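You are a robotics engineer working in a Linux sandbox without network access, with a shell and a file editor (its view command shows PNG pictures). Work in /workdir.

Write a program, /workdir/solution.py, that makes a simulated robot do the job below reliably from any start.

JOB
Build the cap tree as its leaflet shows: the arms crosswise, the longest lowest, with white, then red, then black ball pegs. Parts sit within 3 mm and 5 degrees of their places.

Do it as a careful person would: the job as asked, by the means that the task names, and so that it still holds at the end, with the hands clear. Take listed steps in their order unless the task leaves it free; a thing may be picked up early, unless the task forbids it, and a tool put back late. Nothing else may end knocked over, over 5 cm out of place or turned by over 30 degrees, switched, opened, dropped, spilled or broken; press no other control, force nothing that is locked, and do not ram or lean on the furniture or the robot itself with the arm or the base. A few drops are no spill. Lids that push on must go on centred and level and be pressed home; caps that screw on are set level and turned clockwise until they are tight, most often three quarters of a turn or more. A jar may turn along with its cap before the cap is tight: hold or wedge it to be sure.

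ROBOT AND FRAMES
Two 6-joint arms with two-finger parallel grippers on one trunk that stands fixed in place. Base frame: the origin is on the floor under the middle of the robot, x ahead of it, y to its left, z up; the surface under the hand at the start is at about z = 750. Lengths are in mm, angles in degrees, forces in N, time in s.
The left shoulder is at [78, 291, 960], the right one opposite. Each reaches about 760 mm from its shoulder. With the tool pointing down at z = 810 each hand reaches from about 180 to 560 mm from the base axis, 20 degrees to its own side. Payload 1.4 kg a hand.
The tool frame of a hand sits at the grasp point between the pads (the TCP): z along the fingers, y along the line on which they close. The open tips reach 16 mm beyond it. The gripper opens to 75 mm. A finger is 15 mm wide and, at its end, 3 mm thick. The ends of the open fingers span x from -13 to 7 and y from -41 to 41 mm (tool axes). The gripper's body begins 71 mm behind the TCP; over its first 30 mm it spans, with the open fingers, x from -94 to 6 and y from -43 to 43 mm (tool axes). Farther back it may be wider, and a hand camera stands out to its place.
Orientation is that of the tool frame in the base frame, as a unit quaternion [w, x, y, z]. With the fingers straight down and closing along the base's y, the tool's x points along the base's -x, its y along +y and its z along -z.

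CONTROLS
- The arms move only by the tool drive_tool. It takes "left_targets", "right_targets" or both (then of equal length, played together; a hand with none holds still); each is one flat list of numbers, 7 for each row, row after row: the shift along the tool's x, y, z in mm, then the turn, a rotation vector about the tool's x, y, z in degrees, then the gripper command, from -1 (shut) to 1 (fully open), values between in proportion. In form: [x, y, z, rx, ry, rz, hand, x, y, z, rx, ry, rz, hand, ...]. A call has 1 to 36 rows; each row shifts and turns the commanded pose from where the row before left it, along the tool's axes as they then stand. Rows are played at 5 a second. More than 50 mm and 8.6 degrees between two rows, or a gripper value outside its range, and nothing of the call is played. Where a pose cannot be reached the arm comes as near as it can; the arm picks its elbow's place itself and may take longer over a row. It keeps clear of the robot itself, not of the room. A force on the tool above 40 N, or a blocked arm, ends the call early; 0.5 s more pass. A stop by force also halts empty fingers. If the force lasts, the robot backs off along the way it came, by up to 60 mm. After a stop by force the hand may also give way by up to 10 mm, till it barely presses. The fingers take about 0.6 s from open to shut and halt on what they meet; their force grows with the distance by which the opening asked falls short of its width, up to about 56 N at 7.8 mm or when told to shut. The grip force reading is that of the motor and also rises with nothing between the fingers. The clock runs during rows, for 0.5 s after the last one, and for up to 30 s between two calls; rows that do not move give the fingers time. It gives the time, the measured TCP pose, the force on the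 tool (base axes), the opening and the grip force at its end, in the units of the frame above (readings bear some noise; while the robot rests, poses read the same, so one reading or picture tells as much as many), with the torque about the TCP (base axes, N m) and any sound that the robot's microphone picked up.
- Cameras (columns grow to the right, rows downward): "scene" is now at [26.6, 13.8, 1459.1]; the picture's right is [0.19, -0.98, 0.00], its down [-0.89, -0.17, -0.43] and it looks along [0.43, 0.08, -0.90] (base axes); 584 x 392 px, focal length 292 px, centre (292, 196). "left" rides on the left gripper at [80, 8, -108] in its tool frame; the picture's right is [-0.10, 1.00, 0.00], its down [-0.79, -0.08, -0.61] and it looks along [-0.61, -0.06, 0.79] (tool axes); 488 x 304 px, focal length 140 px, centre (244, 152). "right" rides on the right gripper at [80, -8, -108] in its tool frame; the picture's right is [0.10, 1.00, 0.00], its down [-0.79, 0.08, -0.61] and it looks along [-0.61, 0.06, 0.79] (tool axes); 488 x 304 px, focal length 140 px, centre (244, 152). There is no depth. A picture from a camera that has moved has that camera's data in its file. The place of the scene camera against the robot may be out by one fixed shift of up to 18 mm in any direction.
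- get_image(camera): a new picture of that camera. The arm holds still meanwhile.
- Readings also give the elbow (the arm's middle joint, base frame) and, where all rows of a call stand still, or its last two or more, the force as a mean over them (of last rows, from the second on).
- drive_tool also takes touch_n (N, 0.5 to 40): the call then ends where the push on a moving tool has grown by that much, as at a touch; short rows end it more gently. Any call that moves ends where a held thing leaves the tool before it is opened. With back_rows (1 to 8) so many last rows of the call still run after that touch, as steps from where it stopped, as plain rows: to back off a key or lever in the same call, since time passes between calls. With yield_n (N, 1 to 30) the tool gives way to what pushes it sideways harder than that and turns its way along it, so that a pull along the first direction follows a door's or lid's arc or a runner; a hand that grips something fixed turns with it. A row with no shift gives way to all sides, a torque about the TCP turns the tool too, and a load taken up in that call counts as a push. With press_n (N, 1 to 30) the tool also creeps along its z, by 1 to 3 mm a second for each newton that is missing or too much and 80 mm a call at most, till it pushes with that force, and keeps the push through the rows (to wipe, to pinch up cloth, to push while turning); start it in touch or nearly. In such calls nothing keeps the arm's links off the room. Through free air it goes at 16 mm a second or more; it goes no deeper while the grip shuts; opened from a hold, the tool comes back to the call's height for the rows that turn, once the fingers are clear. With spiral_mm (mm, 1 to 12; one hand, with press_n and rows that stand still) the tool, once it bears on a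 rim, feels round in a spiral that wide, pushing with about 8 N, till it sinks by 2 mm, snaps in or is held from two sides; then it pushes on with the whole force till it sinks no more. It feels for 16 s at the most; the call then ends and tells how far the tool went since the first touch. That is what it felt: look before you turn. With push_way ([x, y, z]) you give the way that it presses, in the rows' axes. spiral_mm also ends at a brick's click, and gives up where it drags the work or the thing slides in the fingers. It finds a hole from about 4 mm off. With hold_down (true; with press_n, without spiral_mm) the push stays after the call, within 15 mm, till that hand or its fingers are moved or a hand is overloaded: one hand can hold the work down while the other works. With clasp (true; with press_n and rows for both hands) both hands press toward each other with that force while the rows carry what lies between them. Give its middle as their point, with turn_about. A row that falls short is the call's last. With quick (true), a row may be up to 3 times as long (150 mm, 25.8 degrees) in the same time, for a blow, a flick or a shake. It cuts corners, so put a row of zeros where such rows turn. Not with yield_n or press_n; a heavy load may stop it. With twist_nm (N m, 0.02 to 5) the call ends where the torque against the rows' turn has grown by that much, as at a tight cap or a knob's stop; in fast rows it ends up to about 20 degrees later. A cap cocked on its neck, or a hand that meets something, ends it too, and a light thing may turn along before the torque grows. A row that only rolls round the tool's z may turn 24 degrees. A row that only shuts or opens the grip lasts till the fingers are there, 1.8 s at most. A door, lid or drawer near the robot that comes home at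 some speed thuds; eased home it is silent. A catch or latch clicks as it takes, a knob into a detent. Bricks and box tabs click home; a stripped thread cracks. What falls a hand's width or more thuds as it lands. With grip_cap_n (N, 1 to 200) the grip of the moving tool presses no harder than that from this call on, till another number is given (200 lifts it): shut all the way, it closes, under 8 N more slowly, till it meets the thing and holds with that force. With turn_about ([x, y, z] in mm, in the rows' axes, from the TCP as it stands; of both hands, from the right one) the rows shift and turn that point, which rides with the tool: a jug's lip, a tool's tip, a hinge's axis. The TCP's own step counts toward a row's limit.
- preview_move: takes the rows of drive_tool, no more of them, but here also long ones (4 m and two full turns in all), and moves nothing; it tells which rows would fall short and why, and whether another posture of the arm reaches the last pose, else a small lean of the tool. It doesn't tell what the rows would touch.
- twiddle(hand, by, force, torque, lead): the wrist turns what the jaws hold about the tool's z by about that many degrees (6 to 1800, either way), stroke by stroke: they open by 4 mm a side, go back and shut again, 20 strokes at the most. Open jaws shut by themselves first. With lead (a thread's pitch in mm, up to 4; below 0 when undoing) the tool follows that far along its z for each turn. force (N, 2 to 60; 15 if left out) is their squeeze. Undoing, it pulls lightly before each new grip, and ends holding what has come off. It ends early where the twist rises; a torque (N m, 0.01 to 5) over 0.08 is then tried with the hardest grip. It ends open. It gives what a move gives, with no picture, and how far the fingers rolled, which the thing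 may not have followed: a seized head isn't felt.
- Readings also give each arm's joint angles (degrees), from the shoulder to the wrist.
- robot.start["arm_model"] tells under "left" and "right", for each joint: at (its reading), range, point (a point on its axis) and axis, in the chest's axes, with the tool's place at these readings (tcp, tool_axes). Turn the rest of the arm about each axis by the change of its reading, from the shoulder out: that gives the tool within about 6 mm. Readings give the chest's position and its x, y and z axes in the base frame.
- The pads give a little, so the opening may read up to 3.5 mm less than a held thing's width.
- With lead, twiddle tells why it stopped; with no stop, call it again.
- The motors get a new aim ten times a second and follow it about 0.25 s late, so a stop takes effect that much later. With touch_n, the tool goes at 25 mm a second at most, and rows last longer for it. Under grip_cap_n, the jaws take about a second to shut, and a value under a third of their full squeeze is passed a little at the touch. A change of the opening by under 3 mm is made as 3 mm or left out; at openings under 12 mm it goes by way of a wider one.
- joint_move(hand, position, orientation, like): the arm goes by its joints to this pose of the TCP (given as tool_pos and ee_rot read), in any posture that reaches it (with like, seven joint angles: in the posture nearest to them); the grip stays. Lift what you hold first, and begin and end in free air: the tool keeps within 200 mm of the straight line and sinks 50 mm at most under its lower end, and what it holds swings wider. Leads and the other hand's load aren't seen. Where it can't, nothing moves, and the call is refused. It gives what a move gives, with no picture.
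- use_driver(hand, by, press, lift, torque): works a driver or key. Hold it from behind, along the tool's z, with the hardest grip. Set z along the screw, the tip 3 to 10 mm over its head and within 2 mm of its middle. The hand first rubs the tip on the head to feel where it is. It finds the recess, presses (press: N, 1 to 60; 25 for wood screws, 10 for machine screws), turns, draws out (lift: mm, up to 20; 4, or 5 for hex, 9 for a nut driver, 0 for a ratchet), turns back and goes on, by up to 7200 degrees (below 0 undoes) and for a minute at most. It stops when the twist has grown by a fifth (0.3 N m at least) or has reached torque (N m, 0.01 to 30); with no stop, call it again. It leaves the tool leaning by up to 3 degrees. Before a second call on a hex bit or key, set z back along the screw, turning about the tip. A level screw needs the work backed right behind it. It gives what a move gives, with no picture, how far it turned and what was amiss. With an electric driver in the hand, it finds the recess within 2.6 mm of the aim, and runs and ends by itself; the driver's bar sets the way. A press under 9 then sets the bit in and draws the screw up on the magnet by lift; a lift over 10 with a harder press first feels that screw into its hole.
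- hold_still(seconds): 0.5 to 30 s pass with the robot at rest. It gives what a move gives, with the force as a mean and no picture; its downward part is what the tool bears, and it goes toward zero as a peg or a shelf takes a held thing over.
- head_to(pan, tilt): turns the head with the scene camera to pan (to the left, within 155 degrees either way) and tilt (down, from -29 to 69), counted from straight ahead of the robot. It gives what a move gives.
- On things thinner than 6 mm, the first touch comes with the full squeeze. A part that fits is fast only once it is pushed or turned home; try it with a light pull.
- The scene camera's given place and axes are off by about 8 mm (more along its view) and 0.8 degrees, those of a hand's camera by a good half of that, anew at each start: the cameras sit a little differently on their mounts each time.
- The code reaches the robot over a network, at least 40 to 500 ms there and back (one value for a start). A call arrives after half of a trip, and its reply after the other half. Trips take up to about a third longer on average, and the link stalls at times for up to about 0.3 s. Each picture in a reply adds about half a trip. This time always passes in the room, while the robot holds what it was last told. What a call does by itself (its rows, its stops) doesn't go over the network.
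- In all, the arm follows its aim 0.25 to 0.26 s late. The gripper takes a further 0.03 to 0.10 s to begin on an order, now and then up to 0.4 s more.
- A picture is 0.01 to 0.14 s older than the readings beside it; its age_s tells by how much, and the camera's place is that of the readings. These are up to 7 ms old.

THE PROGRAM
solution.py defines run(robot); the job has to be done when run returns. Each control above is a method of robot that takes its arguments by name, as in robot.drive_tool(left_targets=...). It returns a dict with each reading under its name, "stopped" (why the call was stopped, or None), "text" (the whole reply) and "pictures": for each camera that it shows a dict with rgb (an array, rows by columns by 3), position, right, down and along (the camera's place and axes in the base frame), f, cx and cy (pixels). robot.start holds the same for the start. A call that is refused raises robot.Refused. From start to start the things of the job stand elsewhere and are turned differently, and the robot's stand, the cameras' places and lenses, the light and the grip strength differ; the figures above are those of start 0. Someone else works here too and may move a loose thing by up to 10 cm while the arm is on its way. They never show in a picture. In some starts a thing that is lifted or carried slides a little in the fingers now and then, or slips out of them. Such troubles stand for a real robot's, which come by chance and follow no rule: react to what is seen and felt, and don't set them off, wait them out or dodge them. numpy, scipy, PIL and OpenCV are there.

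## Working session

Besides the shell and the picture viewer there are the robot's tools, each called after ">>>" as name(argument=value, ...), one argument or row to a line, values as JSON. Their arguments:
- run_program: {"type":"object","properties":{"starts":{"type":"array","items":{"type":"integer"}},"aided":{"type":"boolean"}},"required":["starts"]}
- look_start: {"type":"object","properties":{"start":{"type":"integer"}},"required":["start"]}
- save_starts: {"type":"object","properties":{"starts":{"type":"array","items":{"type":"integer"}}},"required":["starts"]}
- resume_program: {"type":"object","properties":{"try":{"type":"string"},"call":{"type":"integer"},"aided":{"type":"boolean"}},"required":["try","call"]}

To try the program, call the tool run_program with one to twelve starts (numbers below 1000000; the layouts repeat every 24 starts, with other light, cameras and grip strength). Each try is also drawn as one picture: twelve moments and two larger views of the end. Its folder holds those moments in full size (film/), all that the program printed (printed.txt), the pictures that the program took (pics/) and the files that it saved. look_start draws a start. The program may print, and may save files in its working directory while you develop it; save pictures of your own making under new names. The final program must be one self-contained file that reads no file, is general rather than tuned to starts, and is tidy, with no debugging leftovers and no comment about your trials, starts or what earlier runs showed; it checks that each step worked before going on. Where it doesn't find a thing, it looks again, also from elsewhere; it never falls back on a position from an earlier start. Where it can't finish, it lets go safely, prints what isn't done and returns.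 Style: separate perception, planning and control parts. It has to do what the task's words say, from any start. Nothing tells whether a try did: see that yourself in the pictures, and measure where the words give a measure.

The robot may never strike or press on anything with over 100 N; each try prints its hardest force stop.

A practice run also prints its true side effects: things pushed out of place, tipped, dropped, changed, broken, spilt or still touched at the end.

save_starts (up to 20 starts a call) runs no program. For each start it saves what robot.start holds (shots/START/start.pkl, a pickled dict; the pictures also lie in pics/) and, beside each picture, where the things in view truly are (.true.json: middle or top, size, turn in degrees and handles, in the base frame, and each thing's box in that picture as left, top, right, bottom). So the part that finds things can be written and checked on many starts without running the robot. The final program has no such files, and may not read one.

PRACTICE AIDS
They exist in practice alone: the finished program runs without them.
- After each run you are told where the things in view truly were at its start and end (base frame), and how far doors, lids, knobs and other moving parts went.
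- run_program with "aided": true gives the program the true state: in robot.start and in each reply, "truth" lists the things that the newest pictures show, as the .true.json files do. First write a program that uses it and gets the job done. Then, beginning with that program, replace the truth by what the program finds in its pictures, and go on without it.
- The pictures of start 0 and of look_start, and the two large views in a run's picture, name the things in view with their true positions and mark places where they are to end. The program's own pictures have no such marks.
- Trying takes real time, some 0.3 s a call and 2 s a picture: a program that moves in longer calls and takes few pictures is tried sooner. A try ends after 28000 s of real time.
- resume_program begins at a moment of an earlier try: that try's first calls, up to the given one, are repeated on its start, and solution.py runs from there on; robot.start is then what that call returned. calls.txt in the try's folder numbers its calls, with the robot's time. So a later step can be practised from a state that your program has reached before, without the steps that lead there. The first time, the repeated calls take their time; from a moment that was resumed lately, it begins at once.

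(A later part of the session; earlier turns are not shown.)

```bash
cd /workdir && grep -n "dragged\|askew foot\|confirm.*foot\|ready\|MISS\|probe\|FEEL" runs/026_start49/log.txt | head -48 | cut -c1-150
```

```text
51:   confirm q0.65 c1.00 foot [475.1 145.4 819.7] tilt 0 err [-0.8  0.8  0.7  0.2  0.2]
56:   confirm q0.69 c0.99 foot [474.9 145.9 819.8] tilt 0 err [-0.7  0.8  0.8  0.   0.3]
61:   askew foot [0.4 0.  0. ]
70:   dragged foot [437.1 148.4 818.9] tilt 0 err [-0.  -0.7 -0.1  1.4  0.6]
156:   ready long arm off [ 0.6  0.2 35.  -0.1 -0.1  0.2] bt 0.8 true 0 relerr [ 3.3  0.7 -0.  -0.8 -1. ]
158:   probe long arm off [-0.2  0.4 30.5  0.1 -0.1  0.1] bt 0.8 true 0 relerr [ 2.6 -0.1 -1.5 -0.9 -0.9]
163:MISS long arm 0 0 0
177:   ready long arm off [-0.7  0.5 34.5 -0.   0.1 -0.1] bt 0.8 true 0 relerr [ 3.1  0.1 -0.5 -1.1 -1.1]
179:   probe long arm off [-0.1 -0.2 30.7 -0.   0.1 -0.1] bt 0.8 true 0 relerr [ 2.7 -0.6 -1.3 -1.1 -1.1]
184:MISS long arm 0 0 0
196:   ready long arm off [-1.9 -1.2 35.3  0.  -0.1  0. ] bt 0.8 true 0 relerr [ 2.7 -0.5 -0.7 -1.  -0.9]
198:   probe long arm off [-2.   0.4 30.4  0.1  0.1 -0.1] bt 0.8 true 0 relerr [ 3.7  1.1 -1.6 -1.1 -0.9]
203:MISS long arm -1.80 0 0
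215:   ready long arm off [ 2.1  0.6 34.5  0.3 -0.2 -0.3] bt 0.8 true 0 relerr [ 2.7 -2.7  0.5 -1.3 -0.6]
217:   probe long arm off [ 2.2  2.  31.2  0.2 -0.2  0.1] bt 0.8 true 0 relerr [ 2.9 -0.4 -0.8 -1.  -0.8]
222:MISS long arm 1.80 0 0
234:   ready long arm off [-0.3  1.2 35.9 -0.3 -0.4  2.2] bt 0.8 true 0 relerr [ 3.3 -1.  -0.1 -0.8 -0.7]
236:   probe long arm off [-0.2  1.6 30.5 -0.1 -0.   1.9] bt 0.8 true 0 relerr [ 2.4 -0.6 -1.5 -1.1 -1. ]
241:MISS long arm 0 1.80 2
252:   ready long arm off [ 0.5 -1.6 35.2  0.   0.1 -2. ] bt 0.8 true 0 relerr [ 3.  -0.8  0.2 -1.  -1.1]
254:   probe long arm off [ 1.2 -1.7 30.7  0.  -0.1 -2. ] bt 0.8 true 0 relerr [ 2.7 -0.9 -1.3 -1.  -0.9]
259:MISS long arm 0 -1.80 -2
271:   ready long arm off [ 0.   0.3 35.1  0.1  0.1 -0.1] bt 0.9 true 0 relerr [ 3.5 -0.8  0.1 -1.1 -1.1]
273:   probe long arm off [-1.   0.8 31.1  0.   0.2 -0.2] bt 0.9 true 0 relerr [ 3.5 -0.3 -0.9 -1.2 -1.2]
278:MISS long arm 0 0 0
292:   ready long arm off [-2.6 -1.5 35.6 -0.1 -0.  -0.3] bt 0.9 true 0 relerr [ 3.8  0.5 -0.4 -0.3 -1. ]
294:   probe long arm off [-2.6 -0.6 30.5  0.1 -0.  -0. ] bt 0.9 true 0 relerr [ 3.8  1.4 -1.5 -0.  -1. ]
299:MISS long arm -3.40 0 0
311:   ready long arm off [ 3.1  1.  34.7 -0.   0.1  0.1] bt 1.0 true 0 relerr [ 3.5 -1.  -0.3 -0.9 -1.1]
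313:   probe long arm off [ 2.4  1.5 30.8 -0.   0.  -0. ] bt 1.0 true 0 relerr [ 2.8 -1.6 -1.2 -1.  -1. ]
318:MISS long arm 3.40 0 0
332:   ready long arm off [-1.3 -2.3 34.5 -0.  -0.   2.1] bt 1.0 true 0 relerr [ 3.  -0.3 -0.5 -0.9 -1. ]
334:   probe long arm off [-0.7 -1.6 30.4 -0.  -0.1  1.5] bt 1.0 true 0 relerr [ 3.6  0.4 -1.6 -0.5 -0.9]
339:MISS long arm -1.90 -2 2
352:   ready long arm off [ 2.5  2.7 35.  -0.1 -0.  -1.8] bt 1.1 true 0 relerr [ 3.8  0.7  0.   0.2 -0.9]
354:   probe long arm off [-0.1  2.8 30.9 -0.3 -0.3 -1.9] bt 1.1 true 0 relerr [ 3.2 -0.1 -1.1  0.1 -0.6]
359:MISS long arm 1.90 2 -2
371:   ready long arm off [-2.8  1.9 34.8 -0.1  0.   0.1] bt 1.1 true 0 relerr [ 3.5  0.  -0.2  0.1 -1. ]
373:   probe long arm off [-1.8  1.1 31.  -0.  -0.2  0.1] bt 1.1 true 0 relerr [ 3.5 -0.8 -1.   0.1 -0.8]
378:MISS long arm -1.90 2 0
390:   ready long arm off [ 2.9 -1.4 35.3 -0.4  0.1  0.2] bt 1.2 true 0 relerr [ 4.1 -0.3  0.3  0.2 -1. ]
392:   probe long arm off [ 3.  -1.7 26.8  0.1 -0.1 -0.1] bt 1.2 true 0 relerr [ 3.3 -1.6 -0.2 -0.1 -0.9]
410:   FEEL [ 3.5 -0.3  0.7 -0.2  0.2  0. ] true [-69.0, 23.0]
464:   ready block off [ 0.2  0.  22.5 -0.1 -0.1 -0.2] bt 0.8 true 0 relerr [ 1.9 -0.1 -0.5 -0.2 -0.9]
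466:   probe block off [ 2.  -1.1 13.2 -0.2 -0.3 -0.2] bt 0.8 true 0 relerr [ 2.5 -1.2 -0.8 -0.2 -0.7]
524:   ready white peg off [-0.5 -0.4 15.9  0.1  0.3  0. ] bt 0.3 true 0 relerr [-2.9  0.9  1.6 -0.5 -2.1]
526:   probe white peg off [-3.1 -0.2  7.2 -0.4  0.  -0. ] bt 0.3 true 0 relerr [-2.7 -0.1  0.8  0.5 -2.1]
583:   ready white peg off [-0.9  0.1 14.7 -0.1 -0.  -0. ] bt 1.6 true 2 relerr [-2.1  0.7  1.2  0.3 -1. ]
```

```bash
cd /workdir && for s in 18 23 29 48 49 50 52 62; do echo -n "$s: "; awk '/^MOVE/{if(p)printf " | ";p=0} /square yaw/{printf "%s ",$3;p=1}' runs/026_start$s/log.txt; grep "END .*arm" runs/026_start$s/log.txt | sed 's/\].*//' | awk '{printf "   END %s",$NF}'; echo; done; grep -n -A22 "square yaw" runs/026_start52/log.txt | head -44 | cut -c1-170
```

```text
18: 1.39 0.32  | -0.76 -0.51 -0.32  | 0.74 0.00  | -0.46 -0.14    END 0.2   END 0.7   END -0.3
23: -0.19  | 0.21  | -0.05    END -0.2   END 0.6   END -0.4
29: -0.80 -0.12  | 1.51 0.51 -0.06  | -0.25    END 0.7   END -0.4   END -0.8
48: 0.50 0.09  | 1.08 0.16  | -1.33 -0.18    END -0.6   END 0.   END -0.5
49: 0.59 0.01  | 0.00  | 0.80 0.47 0.22    END 0.4   END -0.2   END 0.2
50: 1.09 -0.03  | -2.08 -0.36 0.05  | 1.12 0.47 0.33    END -1.1   END 0.3   END 0.7
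52: 1.54 -0.36 -0.31  | 2.39 0.59 0.31  | 0.90 0.84 0.47 0.58 0.47    END -1.3   END -1.5   END 1.1
62: -0.15  | 1.53 0.27  | -1.55 0.01    END -0.1   END -0.6   END -0.4
410:   square yaw 1.54
411-   square white peg off [ 0.3  0.1  2.6 -0.3  0.6 -0. ] bt 1.1 true 0 relerr [ 1.1  0.4 -0.2  0.5 -1.5]
412-play right 1 {} lag [-1.1 -4.2 -0.1 -0.6 -0.3 -0.6] F [ 2.1  1.4 -0.2] gap 36.20 False
413-play right 1 {} lag [-1.7 -4.5 -0.5 -0.4  0.1 -0.3] F [ 4.5  1.4 -0.4] gap 36.20 False
414-play right 1 {} lag [-2.  -3.4 -0.8 -0.4  0.3 -0.1] F [1.7 1.5 0.4] gap 36.20 False
415-look 65 right t569 reg 0.75 bb:85/92 la:75/48 ff:62/49 ma:85/26 sa:87/51 bb:97/63 rp:89/92
416:   square yaw -0.36
417-   square white peg off [-0.2 -0.5  3.4  0.3  0.4  0. ] bt 1.1 true 1 relerr [ 0.6 -0.2 -0.1  0.4 -1.5]
418-play right 1 {} lag [-1.4 -2.9 -0.6 -0.4  0.3  0.4] F [-2.1 -0.1 -0.1] gap 36.20 False
419-play right 1 {} lag [-1.1 -3.4 -1.3 -0.5  0.4  0.3] F [-0.4 -0.6 -0.2] gap 36.20 False
420-play right 1 {} lag [-1.  -3.8 -1.6 -0.3  0.2  0.3] F [-1.4 -0.1 -0.5] gap 36.20 False
421-look 66 right t576 reg 0.78 bb:86/65 la:74/47 ff:61/41 ma:84/16 sa:87/41 bb:97/55 rp:87/91
422:   square yaw -0.31
423-   square white peg off [-0.4 -0.4  3.   0.4  0.6 -0. ] bt 1.2 true 1 relerr [ 0.6  0.  -1.   0.4 -1.6]
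424-play right 2 {} lag [-1.2 -3.5 -2.3 -0.3  0.   0.2] F [0.2 1.  0.5] gap 36.20 False
425-play right 1 {} lag [-0.2 -3.8 -0.6 -0.2 -0.1  0.2] F [-0.9 -1.  -1. ] gap 36.20 False
426-   down white peg off [-0.5 -0.3  0.   0.3  0.7 -0. ] bt 1.2 true 0 relerr [-0.9 -0.2  0.1 -0.6 -2.5]
427-play right 3 {} lag [-0.5 -3.  -0.5 -0.2 -0.1  0.3] F [1.4 0.1 0.2] gap 55.10 False
428-play right 6 {} lag [-0.6 -2.1  0.7 -0.  -0.2  0.4] F [-0.1 -0.2 -0.6] gap 55.10 False
429-look 67 right t585 reg 0.74 bb:86/86 la:83/53 ff:63/44 ma:83/22 sa:87/35 bb:83/51 wp:78/95 rp:94/92
430-   recapture white peg here 12.8 0.77 best 12.9 0.78 c0.96 [-0.  -0.2 -0.1  0.6  0.7  0. ] False
431-   after white peg off [-1.3 -2.   1.1 -0.7  1.1  0. ] bt 0.2 true 0 relerr [-1.2 -1.9  1.2 -0.3  1.1]
432-PLAN ma 1.5 bb 0.3 rp 0.0 rp 5.9 sa 1.3 tt 1.8 bp 0.5 bp 6.4
433-MOVE medium arm [448.3 375.6 764.1] left cost 1.5 direct griptilt 35 op 51 z [ 57.  11. -81.] [ 56.  10. -82.]
434-play left 3 {} lag [ 0.9 -0.5  0.8 -0.1  0.1 -0. ] F [1.  0.4 0.3] gap 52.10 False
435-play right 17 {} lag [-1.2 -2.   1.5 -0.2  0.2 -0.2] F [ 0.1 -0.6  1.1] gap 55.10 False
436-play left 10 {} lag [ 0.6  0.2  0.   0.1 -0.2 -0. ] F [-0.7  0.4  1. ] gap 52.10 False
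437-look 68 left t601 reg 0.67 bb:84/92 ff:43/50 ma:77/94 sa:77/92 rp:80/73
438-   recapture medium arm here 35.1 0.78 best 42.9 0.80 c0.95 [-1.  -0.1  0.8  3.6  1.   0.4] False
439-   confirm q0.78 c0.95 medium arm [448.  375.8 764.1] tilt 1 err [ 2.3  2.5 -0.9 -0.7  1.9]
440-play left 4 {} lag [ 1.5  0.9  0.1  0.4 -0.3  0.3] F [-1.9  0.   0. ] gap 52.10 False
441-play left 1 {} lag [ 0.9  1.   0.6  0.1 -0.3  0.3] F [-0.3 -0.5 -0.2] gap 52.10 False
442-look 69 left t603 reg 0.68 bb:81/97 ma:76/96 sa:82/92 rp:75/75
443-   recapture medium arm here 34.3 0.76 best 35.3 0.78 c0.93 [-0.1 -0.4  0.1 -1.3 -0.5  0.2] False
444-   confirm q0.76 c0.96 medium arm [447.4 375.9 764.2] tilt 1 err [ 2.   2.4 -0.8 -0.6  2. ]
--
781:   square yaw 2.39
782-   square red peg off [ 0.6  0.4  0.5  0.2 -1.   0. ] bt 1.2 true 0 relerr [ 0.6 -0.5 -0.6 -1.5 -1.8]
783-play right 1 {} lag [-1.9 -3.5  0.1 -0.1  0.2 -0.3] F [3.8 2.2 1.7] gap 36.20 False
784-play right 1 {} lag [-1.9 -3.4  0.  -0.1  0.3 -0.4] F [5.4 4.2 1. ] gap 36.20 False
785-look 112 right t928 reg 0.72 bb:84/25 la:95/38 ma:79/94 sa:87/29 bb:89/99 bb:85/99
786:   square yaw 0.59
787-   square red peg off [ 0.6 -0.1  1.  -0.  -0.4  0. ] bt 1.1 true 1 relerr [ 0.5 -0.8 -1.2 -1.5 -0.8]
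788-play right 1 {} lag [-2.2 -3.6  0.2 -0.1  0.2 -0.4] F [ 1.7  1.2 -1.1] gap 36.20 False
```

```bash
cd /workdir && ls && wc -l src/*.py && cat build.py && ls runs | tail -12
```

```text
S.pkl
V.pkl
build.py
data.py
dbg.py
dim3.py
dim4.py
e1.py
e2.py
e3.py
e4.py
e5.py
e6.py
ed.py
kin0.py
lg.py
lib0.py
lint.py
log.txt
m.png
mont.py
o1.txt
o2.txt
old
p1.py
pics
rp.py
rs.py
runs
shots
sm.py
sol.py
solution.py
src
start0
t1.py
t10.py
t11.py
t12.py
t13.py
t14.py
t15.py
t16.py
t17.py
t18.py
t19.py
t2.py
t20.py
t21.py
t22.py
t23.py
t24.py
t25.py
t26.py
t27.py
t28.py
t29.py
t3.py
t30.py
t31.py
t32.py
t33.py
t34.py
t35.py
t36.py
t37.py
t38.py
t39.py
t4.py
t40.py
t41.py
t5.py
t6.py
t7.py
t8.py
t9.py
u1.py
u10.py
u11.py
u12.py
u2.py
u3.py
u4.py
u5.py
u6.py
u7.py
u8.py
u9.py
v
vis0.py
x1.py
x2.py
   303 src/a_geometry.py
   115 src/b_robot.py
   261 src/c_vision.py
   181 src/d_belief.py
   227 src/e_tracking.py
   272 src/f_search.py
   209 src/g_room.py
   441 src/h_plans.py
   140 src/j_arms.py
    68 src/k_rig.py
   159 src/l_scout.py
   326 src/m_handling.py
   152 src/n_job.py
  2854 total
import glob,sys,re
"""build.py [extra.py ...]: dev build keeps the DEBUG lines; 'final' strips them."""
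src=''.join(open(f).read() for f in sorted(glob.glob('/workdir/src/[a-z]_*.py')))
args=sys.argv[1:]
if args==['final']:
    src=''.join(l for l in src.splitlines(True) if not l.rstrip().endswith('#DBG'))
    open('/workdir/solution.py','w').write(src.rstrip()+'\n')
else:
    src+='\n'+open('/workdir/dbg.py').read()
    open('/workdir/sol.py','w').write(src)
    open('/workdir/solution.py','w').write(src+''.join('\n'+open(f).read() for f in args))
025_start18
025_start21
025_start25
025_start54
026_start18
026_start23
026_start29
026_start48
026_start49
026_start50
026_start52
026_start62
```

```bash
cd /workdir && cat src/n_job.py
```

```text
# =============================================================================
# The job
# =============================================================================

MOST_STEPS, MOST_TROUBLES = 70, 20


class Job:
    """Fills the tree's places one after another, and recovers from what goes wrong."""

    def __init__(self, robot):
        self.rig = Rig(robot)
        self.belief, self.scout = self.rig.belief, Scout(self.rig)
        self.places, self.fetched, self.handler, self.goal = [], Counter(), None, None
        self.unsure, self.checks, self.done = True, 0, False

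    def build(self):
        troubles = 0
        for _ in range(MOST_STEPS):
            troubles += not self._attempt(self._step)
            if self.done or troubles > MOST_TROUBLES:
                break

    def leave(self):
        """End with the hands empty and clear, and say how things stand."""
        for patient in (True, False, False):
            self._attempt(self._empty_hand, patient)
        for hand in SIDE:
            self._attempt(self.rig.park, hand)
        left = [place.name for place in self.places if not place.part] if self.places else PART_NAMES[1:]
        print("The cap tree is built." if self.done else "Not done: " + (", ".join(left) or "the last check") + ".")
        debug_end(self)  #DBG

    def _attempt(self, action, *arguments):
        """Run an action, and take note of its trouble. Returns whether it went well."""
        try:
            action(*arguments)
            return True
        except Exception as trouble:
            print(f"{type(trouble).__name__}: {trouble}.")
            debug_trace(trouble)  #DBG
            note("TROUBLE", trouble)  #DBG
            debug_state(self, "t%d" % _N[0])  #DBG
            self.unsure = self.unsure or type(trouble) not in (Trouble, Shifted)
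            if self.handler and not isinstance(trouble, Shifted):
                self.rig.space.shunned.append((self.handler.hand, self.handler.target))
                self.handler.failures += 1
            return False

    def _step(self):
        """Do the next thing that is needed."""
        if self.handler:
            return self._empty_hand(self.handler.failures < 2)
        if self.unsure or self.rig.lost() or self.scout.missing():
            self.scout.survey(self.places)
            self.unsure = False
            debug_state(self)  #DBG
        for place in self.places:
            if place.part not in self.belief.bodies:
                self.rig.tracker.adopt(place)
        if self.scout.missing():
            raise Misplaced("not found: " + ", ".join(self.scout.missing()))
        if self.places and all(place.part for place in self.places):
            return self._check_tree()
        return self._carry_out(*self._next_move())

    def _next_move(self):
        """The next move, and the place that it serves."""
        belief, space = self.belief, self.rig.space
        if any(place.part for place in self.places):
            plan = Rehearsal(belief, space, self.places)
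        else:
            plan = plan_tree(belief, space, belief.of_kind("foot")[0])
            move = Move(HOPELESS) if self.places else better_stand(belief, space, plan)
            self.places = plan.places
            if move.body:
                return move, move.place
        note("PLAN", " ".join("%s %.1f%s" % (p.name[0] + p.name.split()[-1][0], plan.costs[p], "E" * (plan.parts[p] in plan.early)) for p in plan.places))  #DBG
        for place in plan.places[1:]:
            body = plan.parts[place]
            if body in plan.early and self.fetched[body] < 2:
                move = self.rig.planner(body).fetch(place, HOPELESS, plan.planner(body, place))
                if move.body:
                    return move, place
        place = plan.places[0]
        planner = self.rig.planner(plan.parts[place])
        move = planner.direct(place) if self.fetched[planner.body] >= 3 else Move(HOPELESS)
        move = move if move.body else planner.bring(place)
        if not move.body:
            raise Misplaced(f"no way to bring the {place.name} to its place")
        return move, place

    def _carry_out(self, move, goal):
        debug_move(move, goal)  #DBG
        self.handler, self.goal = Handler(self.rig, move.hand, move.body, move.grips), goal
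        if move.turn is None:
            self.handler.shove(move.grip, move.place)
        elif move.body.kind == "foot":
            self.handler.drag(move.grip, move.place)
        else:
            self.handler.pick(move.grip)
            self.fetched[move.body] += move.place is not goal
            self._deliver(move.place)
        self.handler = None

    def _deliver(self, place):
        """Set the held body at the place, planning anew whenever it has slid in the fingers."""
        for _ in range(3):
            move = self._load_planner().direct(place)
            if not move.body:
                break
            try:
                return self.handler.put(place, move.turn)
            except Shifted:
                note("TROUBLE slid")  #DBG
                self.handler.get_clear()
        raise Shifted(f"the {place.name} sits badly in the hand")

    def _load_planner(self):
        return self.rig.planner(self.handler.body, present_grip(self.handler.body, self.handler.grips))

    def _empty_hand(self, patient):
        """After trouble, get the hand clear and set down what it holds: if `patient`, where it serves later."""
        handler = self.handler
        if not handler:
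            return
        handler.get_clear()
        if handler.holding:
            planner, move = self._load_planner(), Move(HOPELESS)
            if patient:
                move = planner.detour(self.goal, HOPELESS, self.rig.planner(handler.body))
            move = move if move.body else planner.set_down()
            if not move.body:
                raise Trouble(f"no place to set the {handler.body.name} down")
            debug_move(move, None)  #DBG
            handler.put(move.place, move.turn)
        self.handler = None

    def _check_tree(self):
        """With the hands clear, see that every part still sits in its place."""
        self.scout.overview()
        gone = [place.name for place in self.places if self.rig.misses[place.part]]
        self.checks += 1
        if gone and self.checks < 3:
            raise Misplaced("not seen on the tree: " + ", ".join(gone))
        self.done = True


def run(robot):
    job = Job(robot)
    job.build()
    job.leave()
```

```bash
cd /workdir && cat src/m_handling.py src/k_rig.py
```

```text
# =============================================================================
# Control: picking up, seating and letting go
# =============================================================================

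PROBE_DEPTH, CHAMFER, PUSH_LAG, TOUCH_FORCE, RELIEF = 6.0, 1.4, 3.5, 4.5, 6.0
# How far the camera may misjudge a held part's range, and how much nearer than it is a ball looks.
RANGE_DOUBT, BALL_BIAS = 4.0, 0.9
# Degrees: an arm's play on its tenon, how far pictures may misjudge the foot, and what counts as square to it.
PLAY, HEADING_DOUBT, SQUARE = 2.05, 3.5, 0.35
MOST_SWINGS = 4
# Where a part is tried when it does not go in: along the camera's sight, across it, and turned.
PECKS = [(0, 0, 0), (0, 0, 0), (-1.8, 0, 0), (1.8, 0, 0), (0, 1.8, 2), (0, -1.8, -2), (0, 0, 0), (-3.4, 0, 0),
         (3.4, 0, 0), (-1.9, -2, 2), (1.9, 2, -2), (-1.9, 2, 0), (1.9, -2, 0), (0, 3.5, 0), (0, -3.5, 0)]


class Handler:
    """One hand at work on one body.

    `target` is the tool pose that it is working toward, `grasp` the body's pose in the hand that this was planned for.
    """

    def __init__(self, rig, hand, body, grips):
        self.rig, self.belief, self.tracker = rig, rig.belief, rig.tracker
        self.hand, self.arm, self.body, self.grips = hand, rig.arms[hand], body, grips
        self.target, self.grasp, self.engaged, self.failures = None, None, False, 0

    @property
    def holding(self):
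        return self.body in self.belief.riders(self.hand)

    # ---- picking up

    def _reach(self, grip, look):
        """Bring the hand to this grip on the body; `look` is called at the halts on the way."""
        body = self.body

        def tool(share):
            T = body.T @ grip
            return shifted(T, share * self.grips.retreat(T, body.T))

        self.target = tool(0)
        self.arm.set_opening(self.grips.opening)
        self.rig.travel(self.hand, self.belief.joints_for(self.hand, tool(1)))
        for share, within in ((0.4, 1.5), (0, 0.5)):
            look()
            self.engaged = True
            self.arm.settle(tool(share), within)

    def shove(self, grip, place):
        """Push the body along the ground to the place, and see where it has got to."""
        arm, body = self.arm, self.body
        self._reach(grip, lambda: self.rig.look(self.hand))
        slack = spread((5, 6, 0.3), (0.3, 0.3, 4), body.T[:3, :3])
        way = place.T[:3, 3] - body.T[:3, 3]
        self.belief.displace(body, place.T, slack)
        arm.slide(shifted(arm.tool, way + PUSH_GAP * unit(way)), 5.0)
        arm.slide(shifted(arm.tool, -PUSH_GAP * unit(way)))
        self.get_clear()
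        self.tracker.recapture(self.rig.look(self.hand), body, 4 * slack)
        debug_body(self.rig, "shoved", body)  #DBG

    def drag(self, grip, place):
        """Slide a body that is too heavy to lift along the board to the place, with some of its weight taken."""
        arm, body, planned = self.arm, self.body, self.body.T
        self._reach(grip, lambda: self._confirm(planned))
        self._close()
        try:
            arm.push(shifted(arm.tool, RELIEF * Z), 3)
            for _ in range(2):
                arm.push(place.T @ inv(body.local), 6)
            arm.relax()
        finally:
            if self.holding:
                self.belief.attach(body, None)
                self.belief.loosen(body, spread(2, (1, 1, 3)))
        self.get_clear()
        self.tracker.recapture(self.rig.look(self.hand), body, spread((5, 5, 1), (1, 1, 5)), 6)
        self.tracker.rest_on_ground(body)
        debug_body(self.rig, "dragged", body)  #DBG

    def pick(self, grip):
        """Take the body at this grip and lift it."""
        arm, body, planned = self.arm, self.body, self.body.T
        self._reach(grip, lambda: self._confirm(planned))
        self._close()
        arm.slide(shifted(arm.tool, lift_from(body.T) * Z))
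        self.engaged = False
        view = self.rig.look(self.hand)
        self.tracker.recapture(view, body, self._slip(), 10)
        if not self.tracker.measure(view, body).found and not self.tracker.recapture(view, body, 9 * self._slip(), 80):
            raise Trouble(f"the {body.name} is not seen in the hand")
        debug_body(self.rig, "held", body)  #DBG
        note("   local", body.name, np.degrees(np.arcsin(body.local[1, :3])))  #DBG

    def _confirm(self, planned):
        """Check with a picture that the body lies as it did when the grip was chosen."""
        body, view = self.body, self.rig.look(self.hand)
        slack = spread((35, 6, 1), (3, 1, 4), body.T[:3, :3]) if body.kind == "arm" else spread((7, 7, 1), (6, 6, 12))
        fit = self.tracker.match(view, body) if self.tracker.recapture(view, body, slack, 12) else view.fits[body]
        debug_body(self.rig, "confirm q%.2f c%.2f" % (fit.quality, fit.colour), body)  #DBG
        if fit.pixels < 60 and not fit.found:
            raise Trouble(f"the {body.name} is hidden from the {self.hand} camera")
        if not fit.found or fit.quality < 0.5:
            self.belief.forget(body)
            raise Misplaced(f"the {body.name} is not where it was")
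        if self.rig.lost():
            raise Misplaced("something has been moved")
        off = gap_between(planned, body.T, body.centre)
        if norm(off[:3]) > 8 or norm(off[3:]) > 12:
            raise Shifted(f"the {body.name} lies otherwise than thought")

    def _close(self):
        arm, body, belief = self.arm, self.body, self.belief
        arm.set_opening(0)
        if not WIDTH[body.kind] - 5 < arm.opening < self.grips.opening - JAW_ROOM + 4:
            belief.forget(body)
            raise Misplaced(f"the fingers missed the {body.name}")
        belief.attach(body, self.hand)
        belief.loosen(body, spread((0.4, 2, 0.4), (2, 1, 2), arm.tool[:3, :3]))
        if body.kind in ("foot", "arm", "block"):
            self.tracker.rest_in_jaws(body)

    def _slip(self):
        """How the body can slide and turn between the pads."""
        rocking = 6 if self.body.kind in ("peg", "top") else 1
        return spread((4, 0.5, 4), (rocking, 8, rocking), self.arm.tool[:3, :3])

    def _watch(self, place):
        """Bring the belief about the held body and the one that takes it up to date."""
        tracker, body, view = self.tracker, self.body, self.rig.look(self.hand)
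        if not tracker.recapture(view, body, self._slip(), 4):
            fit = tracker.match(view, body)
            note("   in hand q%.2f c%.2f" % (fit.quality, fit.colour), fit.twist, fit.strayed)  #DBG
            if fit.strayed:
                tracker.measure(view, body, fit)
            if not fit.found and not tracker.recapture(view, body, 9 * self._slip(), 80) and place.depth:
                raise Trouble(f"the {body.name} is not seen in the hand")
        debug_seat(self.rig, place, body)  #DBG
        before, now = apply(self.grasp, body.shape.centre), apply(body.local, body.shape.centre)
        if norm(now - before) > 10 or angle(self.grasp[:3, 2], body.local[:3, 2]) > 14:
            raise Shifted(f"the {body.name} has slid in the fingers")
        return view

    # ---- setting down

    def put(self, place, turn):
        """Set the held body at the place, turned there by `turn`, and let go of it."""
        def tool(height, aside=np.zeros(6)):
            seat = place.seat
            return twist(aside, seat[:3, 3]) @ shifted(seat @ turn, height * Z) @ inv(self.body.local)

        self.target, self.grasp = tool(0), self.body.local.copy()
        above = np.array([tool(place.depth + height) for height in (45, 34, 24, HOVER)])
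        postures = self.belief.joints_for(self.hand, above)
        room = self.rig.room(self.hand).clearance(postures) + np.minimum(joint_margin(postures), 6) * 3
        self.rig.travel(self.hand, postures[room.argmax()])
        self._find_base(place, self._watch(place))
        self.engaged = True
        self.arm.settle(tool(place.depth + 11), 2)
        self._watch(place)
        aside = self._enter(place, tool) if place.depth else np.zeros(6)
        self._lower(place, lambda height: tool(height, aside / 2))
        if place.depth and self._sunk(place) < PROBE_DEPTH:
            raise Trouble(f"the {self.body.name} sticks at the mouth of its seat")
        if place.base.kind == "foot" and self.body.kind == "arm":
            self._feel_heading(place)
        if place.base.kind == "arm" and self.belief.riders(place.base):
            self._square_up(place)
        self._release(place)

    def _find_base(self, place, view):
        """Make sure that the tree stands where it is believed to."""
        foot = place.support
        if foot.kind == "foot":
            self.tracker.recapture(view, foot, spread((8, 8, 0.3), (0.1, 0.1, 6)), 6)
            fits = [self.tracker.match(view, body) for body in self.belief.family(foot)]
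            there = [fit.found or fit.quality > 0.6 or fit.colour > 0.85 for fit in fits]
            if sum(fit.size * (-1 if seen else 1) for fit, seen in zip(fits, there)) > 8:
                raise Misplaced("the tree is not where it was")

    def _sight(self, place):
        return unit(place.mouth - self.belief.frame(("camera", self.hand))[:3, 3])

    def _height(self, place):
        return place.offset(self.body, place.seat)[2]

    def _sunk(self, place):
        return place.depth - self._height(place)

    def _enter(self, place, tool):
        """Start the body into its seat. Returns the twist aside at which it went in."""
        arm, ahead = self.arm, unit(self._sight(place) * [1, 1, 0])
        bias = BALL_BIAS * (self.body.kind == "peg")
        for along, across, yaw in PECKS:
            aside = np.r_[(along - bias) * ahead + across * np.cross(Z, ahead), 0, 0, yaw]
            arm.settle(tool(place.depth + 4, aside), 0.8)
            self._watch(place)
            arm.settle(tool(place.depth + 3, aside), 0.35, 4)
            debug_seat(self.rig, place, self.body, arm.reply, "ready")  #DBG
            if self._probe(place, tool(place.depth - PROBE_DEPTH, aside)):
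                return aside
            note("MISS", self.body.name, along, across, yaw)  #DBG
            self._learn_from_rim(place)
            debug_seat(self.rig, place, self.body, None, "rim")  #DBG
            arm.push(shifted(arm.tool, (PROBE_DEPTH + 3) * Z), 4)
            self._allow_for_touch(place)
            self._let_rest(place)
        raise Trouble(f"the {self.body.name} does not go into its seat")

    def _probe(self, place, T):
        """Feel down toward T, and work in a body that has begun to enter. Returns whether it has gone into its seat."""
        resistance = self.arm.upthrust + TOUCH_FORCE
        if self._feel_down(place, T, resistance):
            return True
        if self._sunk(place) < CHAMFER:
            return False
        self.arm.wiggle(2.5)
        note("   wiggle")  #DBG
        return self._feel_down(place, T, resistance)

    def _feel_down(self, place, T, resistance):
        arm = self.arm
        for _ in range(3):
            if arm.upthrust < resistance and self._sunk(place) < PROBE_DEPTH - 2:
                arm.push(T, 2.5)
        debug_seat(self.rig, place, self.body, arm.reply, "probe")  #DBG
        self._allow_for_touch(place)
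        self._watch(place)
        return self._sunk(place) > PROBE_DEPTH * (0.5 if arm.upthrust < resistance else 0.75)

    def _learn_from_rim(self, place):
        """A body that has missed is down on the rim of its seat. If it looks higher, its range has been misjudged."""
        if self._sunk(place) < 0:
            belief, doubt = self.belief, np.r_[RANGE_DOUBT * self._sight(place), 0, 0, 0]
            belief.loosen(self.body, np.outer(doubt, doubt))
            belief.settle(belief.between(self.body, place.base, place.mouth)[0][2:3], [self._sunk(place)], [1.0])

    def _allow_for_touch(self, place):
        """A touch may tip a loose arm and shift the foot a little."""
        if place.base.kind == "arm":
            self.belief.loosen(place.base, spread(0.2, (0.5, 2.5, 0.7), place.base.T[:3, :3]))
        if place.support.kind == "foot":
            self.belief.loosen(place.support, spread((0.3, 0.3, 0.02), (0.03, 0.03, 0.08)))

    def _let_rest(self, place):
        """Once the touch is over, a tipped arm lies flat again."""
        if place.base.kind == "arm":
            self.tracker.rest_in_seat(place.bearer)

    def _lower(self, place, tool):
        """Go down till the body rests."""
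        for _ in range(12):
            target = max(self._height(place) - 7, -0.5)
            stopped = self.arm.push(tool(target), 2.5)
            note("   lower", target, self._height(place))  #DBG
            if stopped or target < 0 or self._height(place) > target + PUSH_LAG:
                break
        self.arm.ease_off()

    def _feel_heading(self, place):
        """Turn the first arm against the tenon's flanks, which tells the foot's heading better than pictures do."""
        arm, belief, body, foot = self.arm, self.belief, self.body, place.support
        pivot = place.T[:3, 3]
        if arm.push(turned(arm.tool, PLAY + HEADING_DOUBT - place.offset(body, place.T)[5], pivot), 8):
            return
        belief.loosen(foot, spread((2, 2, 0.05), (0.03, 0.03, HEADING_DOUBT)))
        belief.loosen(body, spread(0.5, (0.3, 0.3, 1.5)))
        self.tracker.measure(self.rig.look(self.hand), body)
        note("   FEEL", place.offset(body, place.T), "true", [t['yaw'] for t in self.rig.truth if t['name'] in ('tree foot', 'long arm')])  #DBG
        belief.settle(belief.between(body, foot, pivot)[0][5:], [PLAY - place.offset(body, place.T)[5]], [0.15])
        arm.relax()
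        arm.push(turned(arm.tool, -PLAY, pivot), 8)

    def _square_up(self, place):
        """With an arm's last peg, raised a little, swing the arm square to the foot within the play of its seat."""
        arm, bar = self.arm, place.bearer
        home, pivot = arm.tool[2, 3], bar.T[:3, 3]
        self._allow_for_touch(place)
        for swings in range(MOST_SWINGS + 1):
            self.rig.look(self.hand)
            yaw = bar.offset(bar.part, bar.T)[5]
            note("   square yaw", yaw)  #DBG
            debug_seat(self.rig, place, self.body, None, "square")  #DBG
            if abs(yaw) < SQUARE or swings == MOST_SWINGS:
                break
            arm.settle(shifted(turned(arm.tool, -yaw, pivot), (home + 2.5 - arm.tool[2, 3]) * Z), 0.4)
            slack = spread(0.2, (0.3, 0.3, 0.3 + abs(yaw) / 2))
            self.belief.displace(bar.part, turned(bar.part.T, -yaw, pivot), slack)
        if swings:
            arm.push(shifted(arm.tool, (home - 1 - arm.tool[2, 3]) * Z), 2.5)
            arm.ease_off()

    def _release(self, place):
        body, belief = self.body, self.belief
        debug_seat(self.rig, place, body, self.arm.reply, "down")  #DBG
        belief.attach(body, None)
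        fall = self._height(place) * Z * (place.depth > 0)
        belief.displace(body, shifted(body.T, -fall), spread(1.2, 1.5) if place.depth else spread(2.5, 5))
        self._allow_for_touch(place)
        self.get_clear()
        self._let_rest(place)
        view = self.rig.look(self.hand)
        self.tracker.recapture(view, body, spread(5, 7), 6, fall)
        debug_seat(self.rig, place, body, None, "after")  #DBG
        if not self.tracker.match(view, body).found:
            belief.forget(body)
            raise Misplaced(f"the {body.name} did not stay where it was put")
        if place.support.kind == "board":
            self.tracker.rest_on_ground(body)
        elif not self.tracker.adopt(place):
            raise Trouble(f"the {body.name} does not sit right")

    def get_clear(self):
        """Draw the hand away from its work: straight up with a load, else opened and as far as there is room."""
        if not self.engaged:
            return
        if not self.holding:
            self.arm.set_opening(self.grips.opening)
        T = self.arm.tool
        way = Z * 35 if self.holding else self.grips.retreat(T, np.eye(4))
        ends = np.array([shifted(T, share * way) for share in (1, 0.8, 0.6, 0.4)])
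        postures = self.belief.joints_for(self.hand, ends)
        self.engaged = False
        self.arm.slide(ends[np.minimum(self.rig.room(self.hand).clearance(postures), 6).argmax()])


# =============================================================================
# Control: the robot as a whole
# =============================================================================

class Rig:
    """The robot together with what is believed: it takes pictures and moves the hands through free room."""

    def __init__(self, robot):
        self.robot, self.belief, self.space = robot, Belief(robot.start), Space()
        self.tracker, self.misses = Tracker(self.belief), Counter()
        self.arms = {hand: Arm(robot, self.belief, hand) for hand in SIDE}

    def picture(self, camera):
        reply = self.robot.get_image(camera=camera)
        self.truth = truth_of(reply)  #DBG
        return self.tracker.frame(camera, reply["pictures"][camera])

    def look(self, camera):
        """A new view, learned from. `misses` counts how often in a row a body in plain sight was not there."""
        view = self.tracker.absorb(self.picture(camera))
        for body, fit in view.fits.items():
            absent = fit.pixels > 120 and fit.colour < 0.15 and fit.quality < 0.5
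            self.misses[body] = 0 if fit.found else self.misses[body] + absent
        debug_view(self, view)  #DBG
        return view

    def lost(self):
        return [body for body in self.belief.bodies if self.misses[body] >= 2 and body.kind != "board"]

    def held(self, hand):
        return next(iter(self.belief.riders(hand)), None)

    def planner(self, body, grips=None):
        return Planner(self.belief, self.space, self.belief.bodies, body, grips)

    def room(self, hand):
        belief, load = self.belief, self.held(hand)
        return Room(belief, self.space, [body for body in belief.bodies if body is not load], hand,
                    belief.opening[hand], load and (load.shape, load.local), belief.joints[other(hand)])

    def travel(self, hand, goal):
        """Go to these joint angles; the other hand makes way first."""
        self.park(other(hand))
        self._go(hand, goal)

    def park(self, hand):
        if np.abs(self.belief.joints[hand] - PARKED[hand]).max() > 4:
            self._go(hand, PARKED[hand])

    def _go(self, hand, goal):
        start = self.belief.joints[hand]
        path = self.room(hand).route(start, goal) if self.belief.bodies else np.linspace(start, goal, 20)
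        if path is None:
            raise Trouble(f"no free way for the {hand} arm")
        self.arms[hand].follow(path, 26.0 if self.held(hand) else 38.0)

    def view_of(self, point, distance, slope, avoid=(), hands=None):
        """A view of the point from a hand's camera, not from near the `avoid` views; None if there is none."""
        for hand in hands or sorted(SIDE, key=lambda hand: norm(point - SHOULDER[hand])):
            self.park(other(hand))
            room, start = self.room(hand), self.belief.joints[hand]
            for goal in room.vantage(point, distance, slope, start, [view.eye for view in avoid])[:4]:
                path = room.route(start, goal)
                if path is not None:
                    self.arms[hand].follow(path, 38.0)
                    return self.look(hand)
        return None
```

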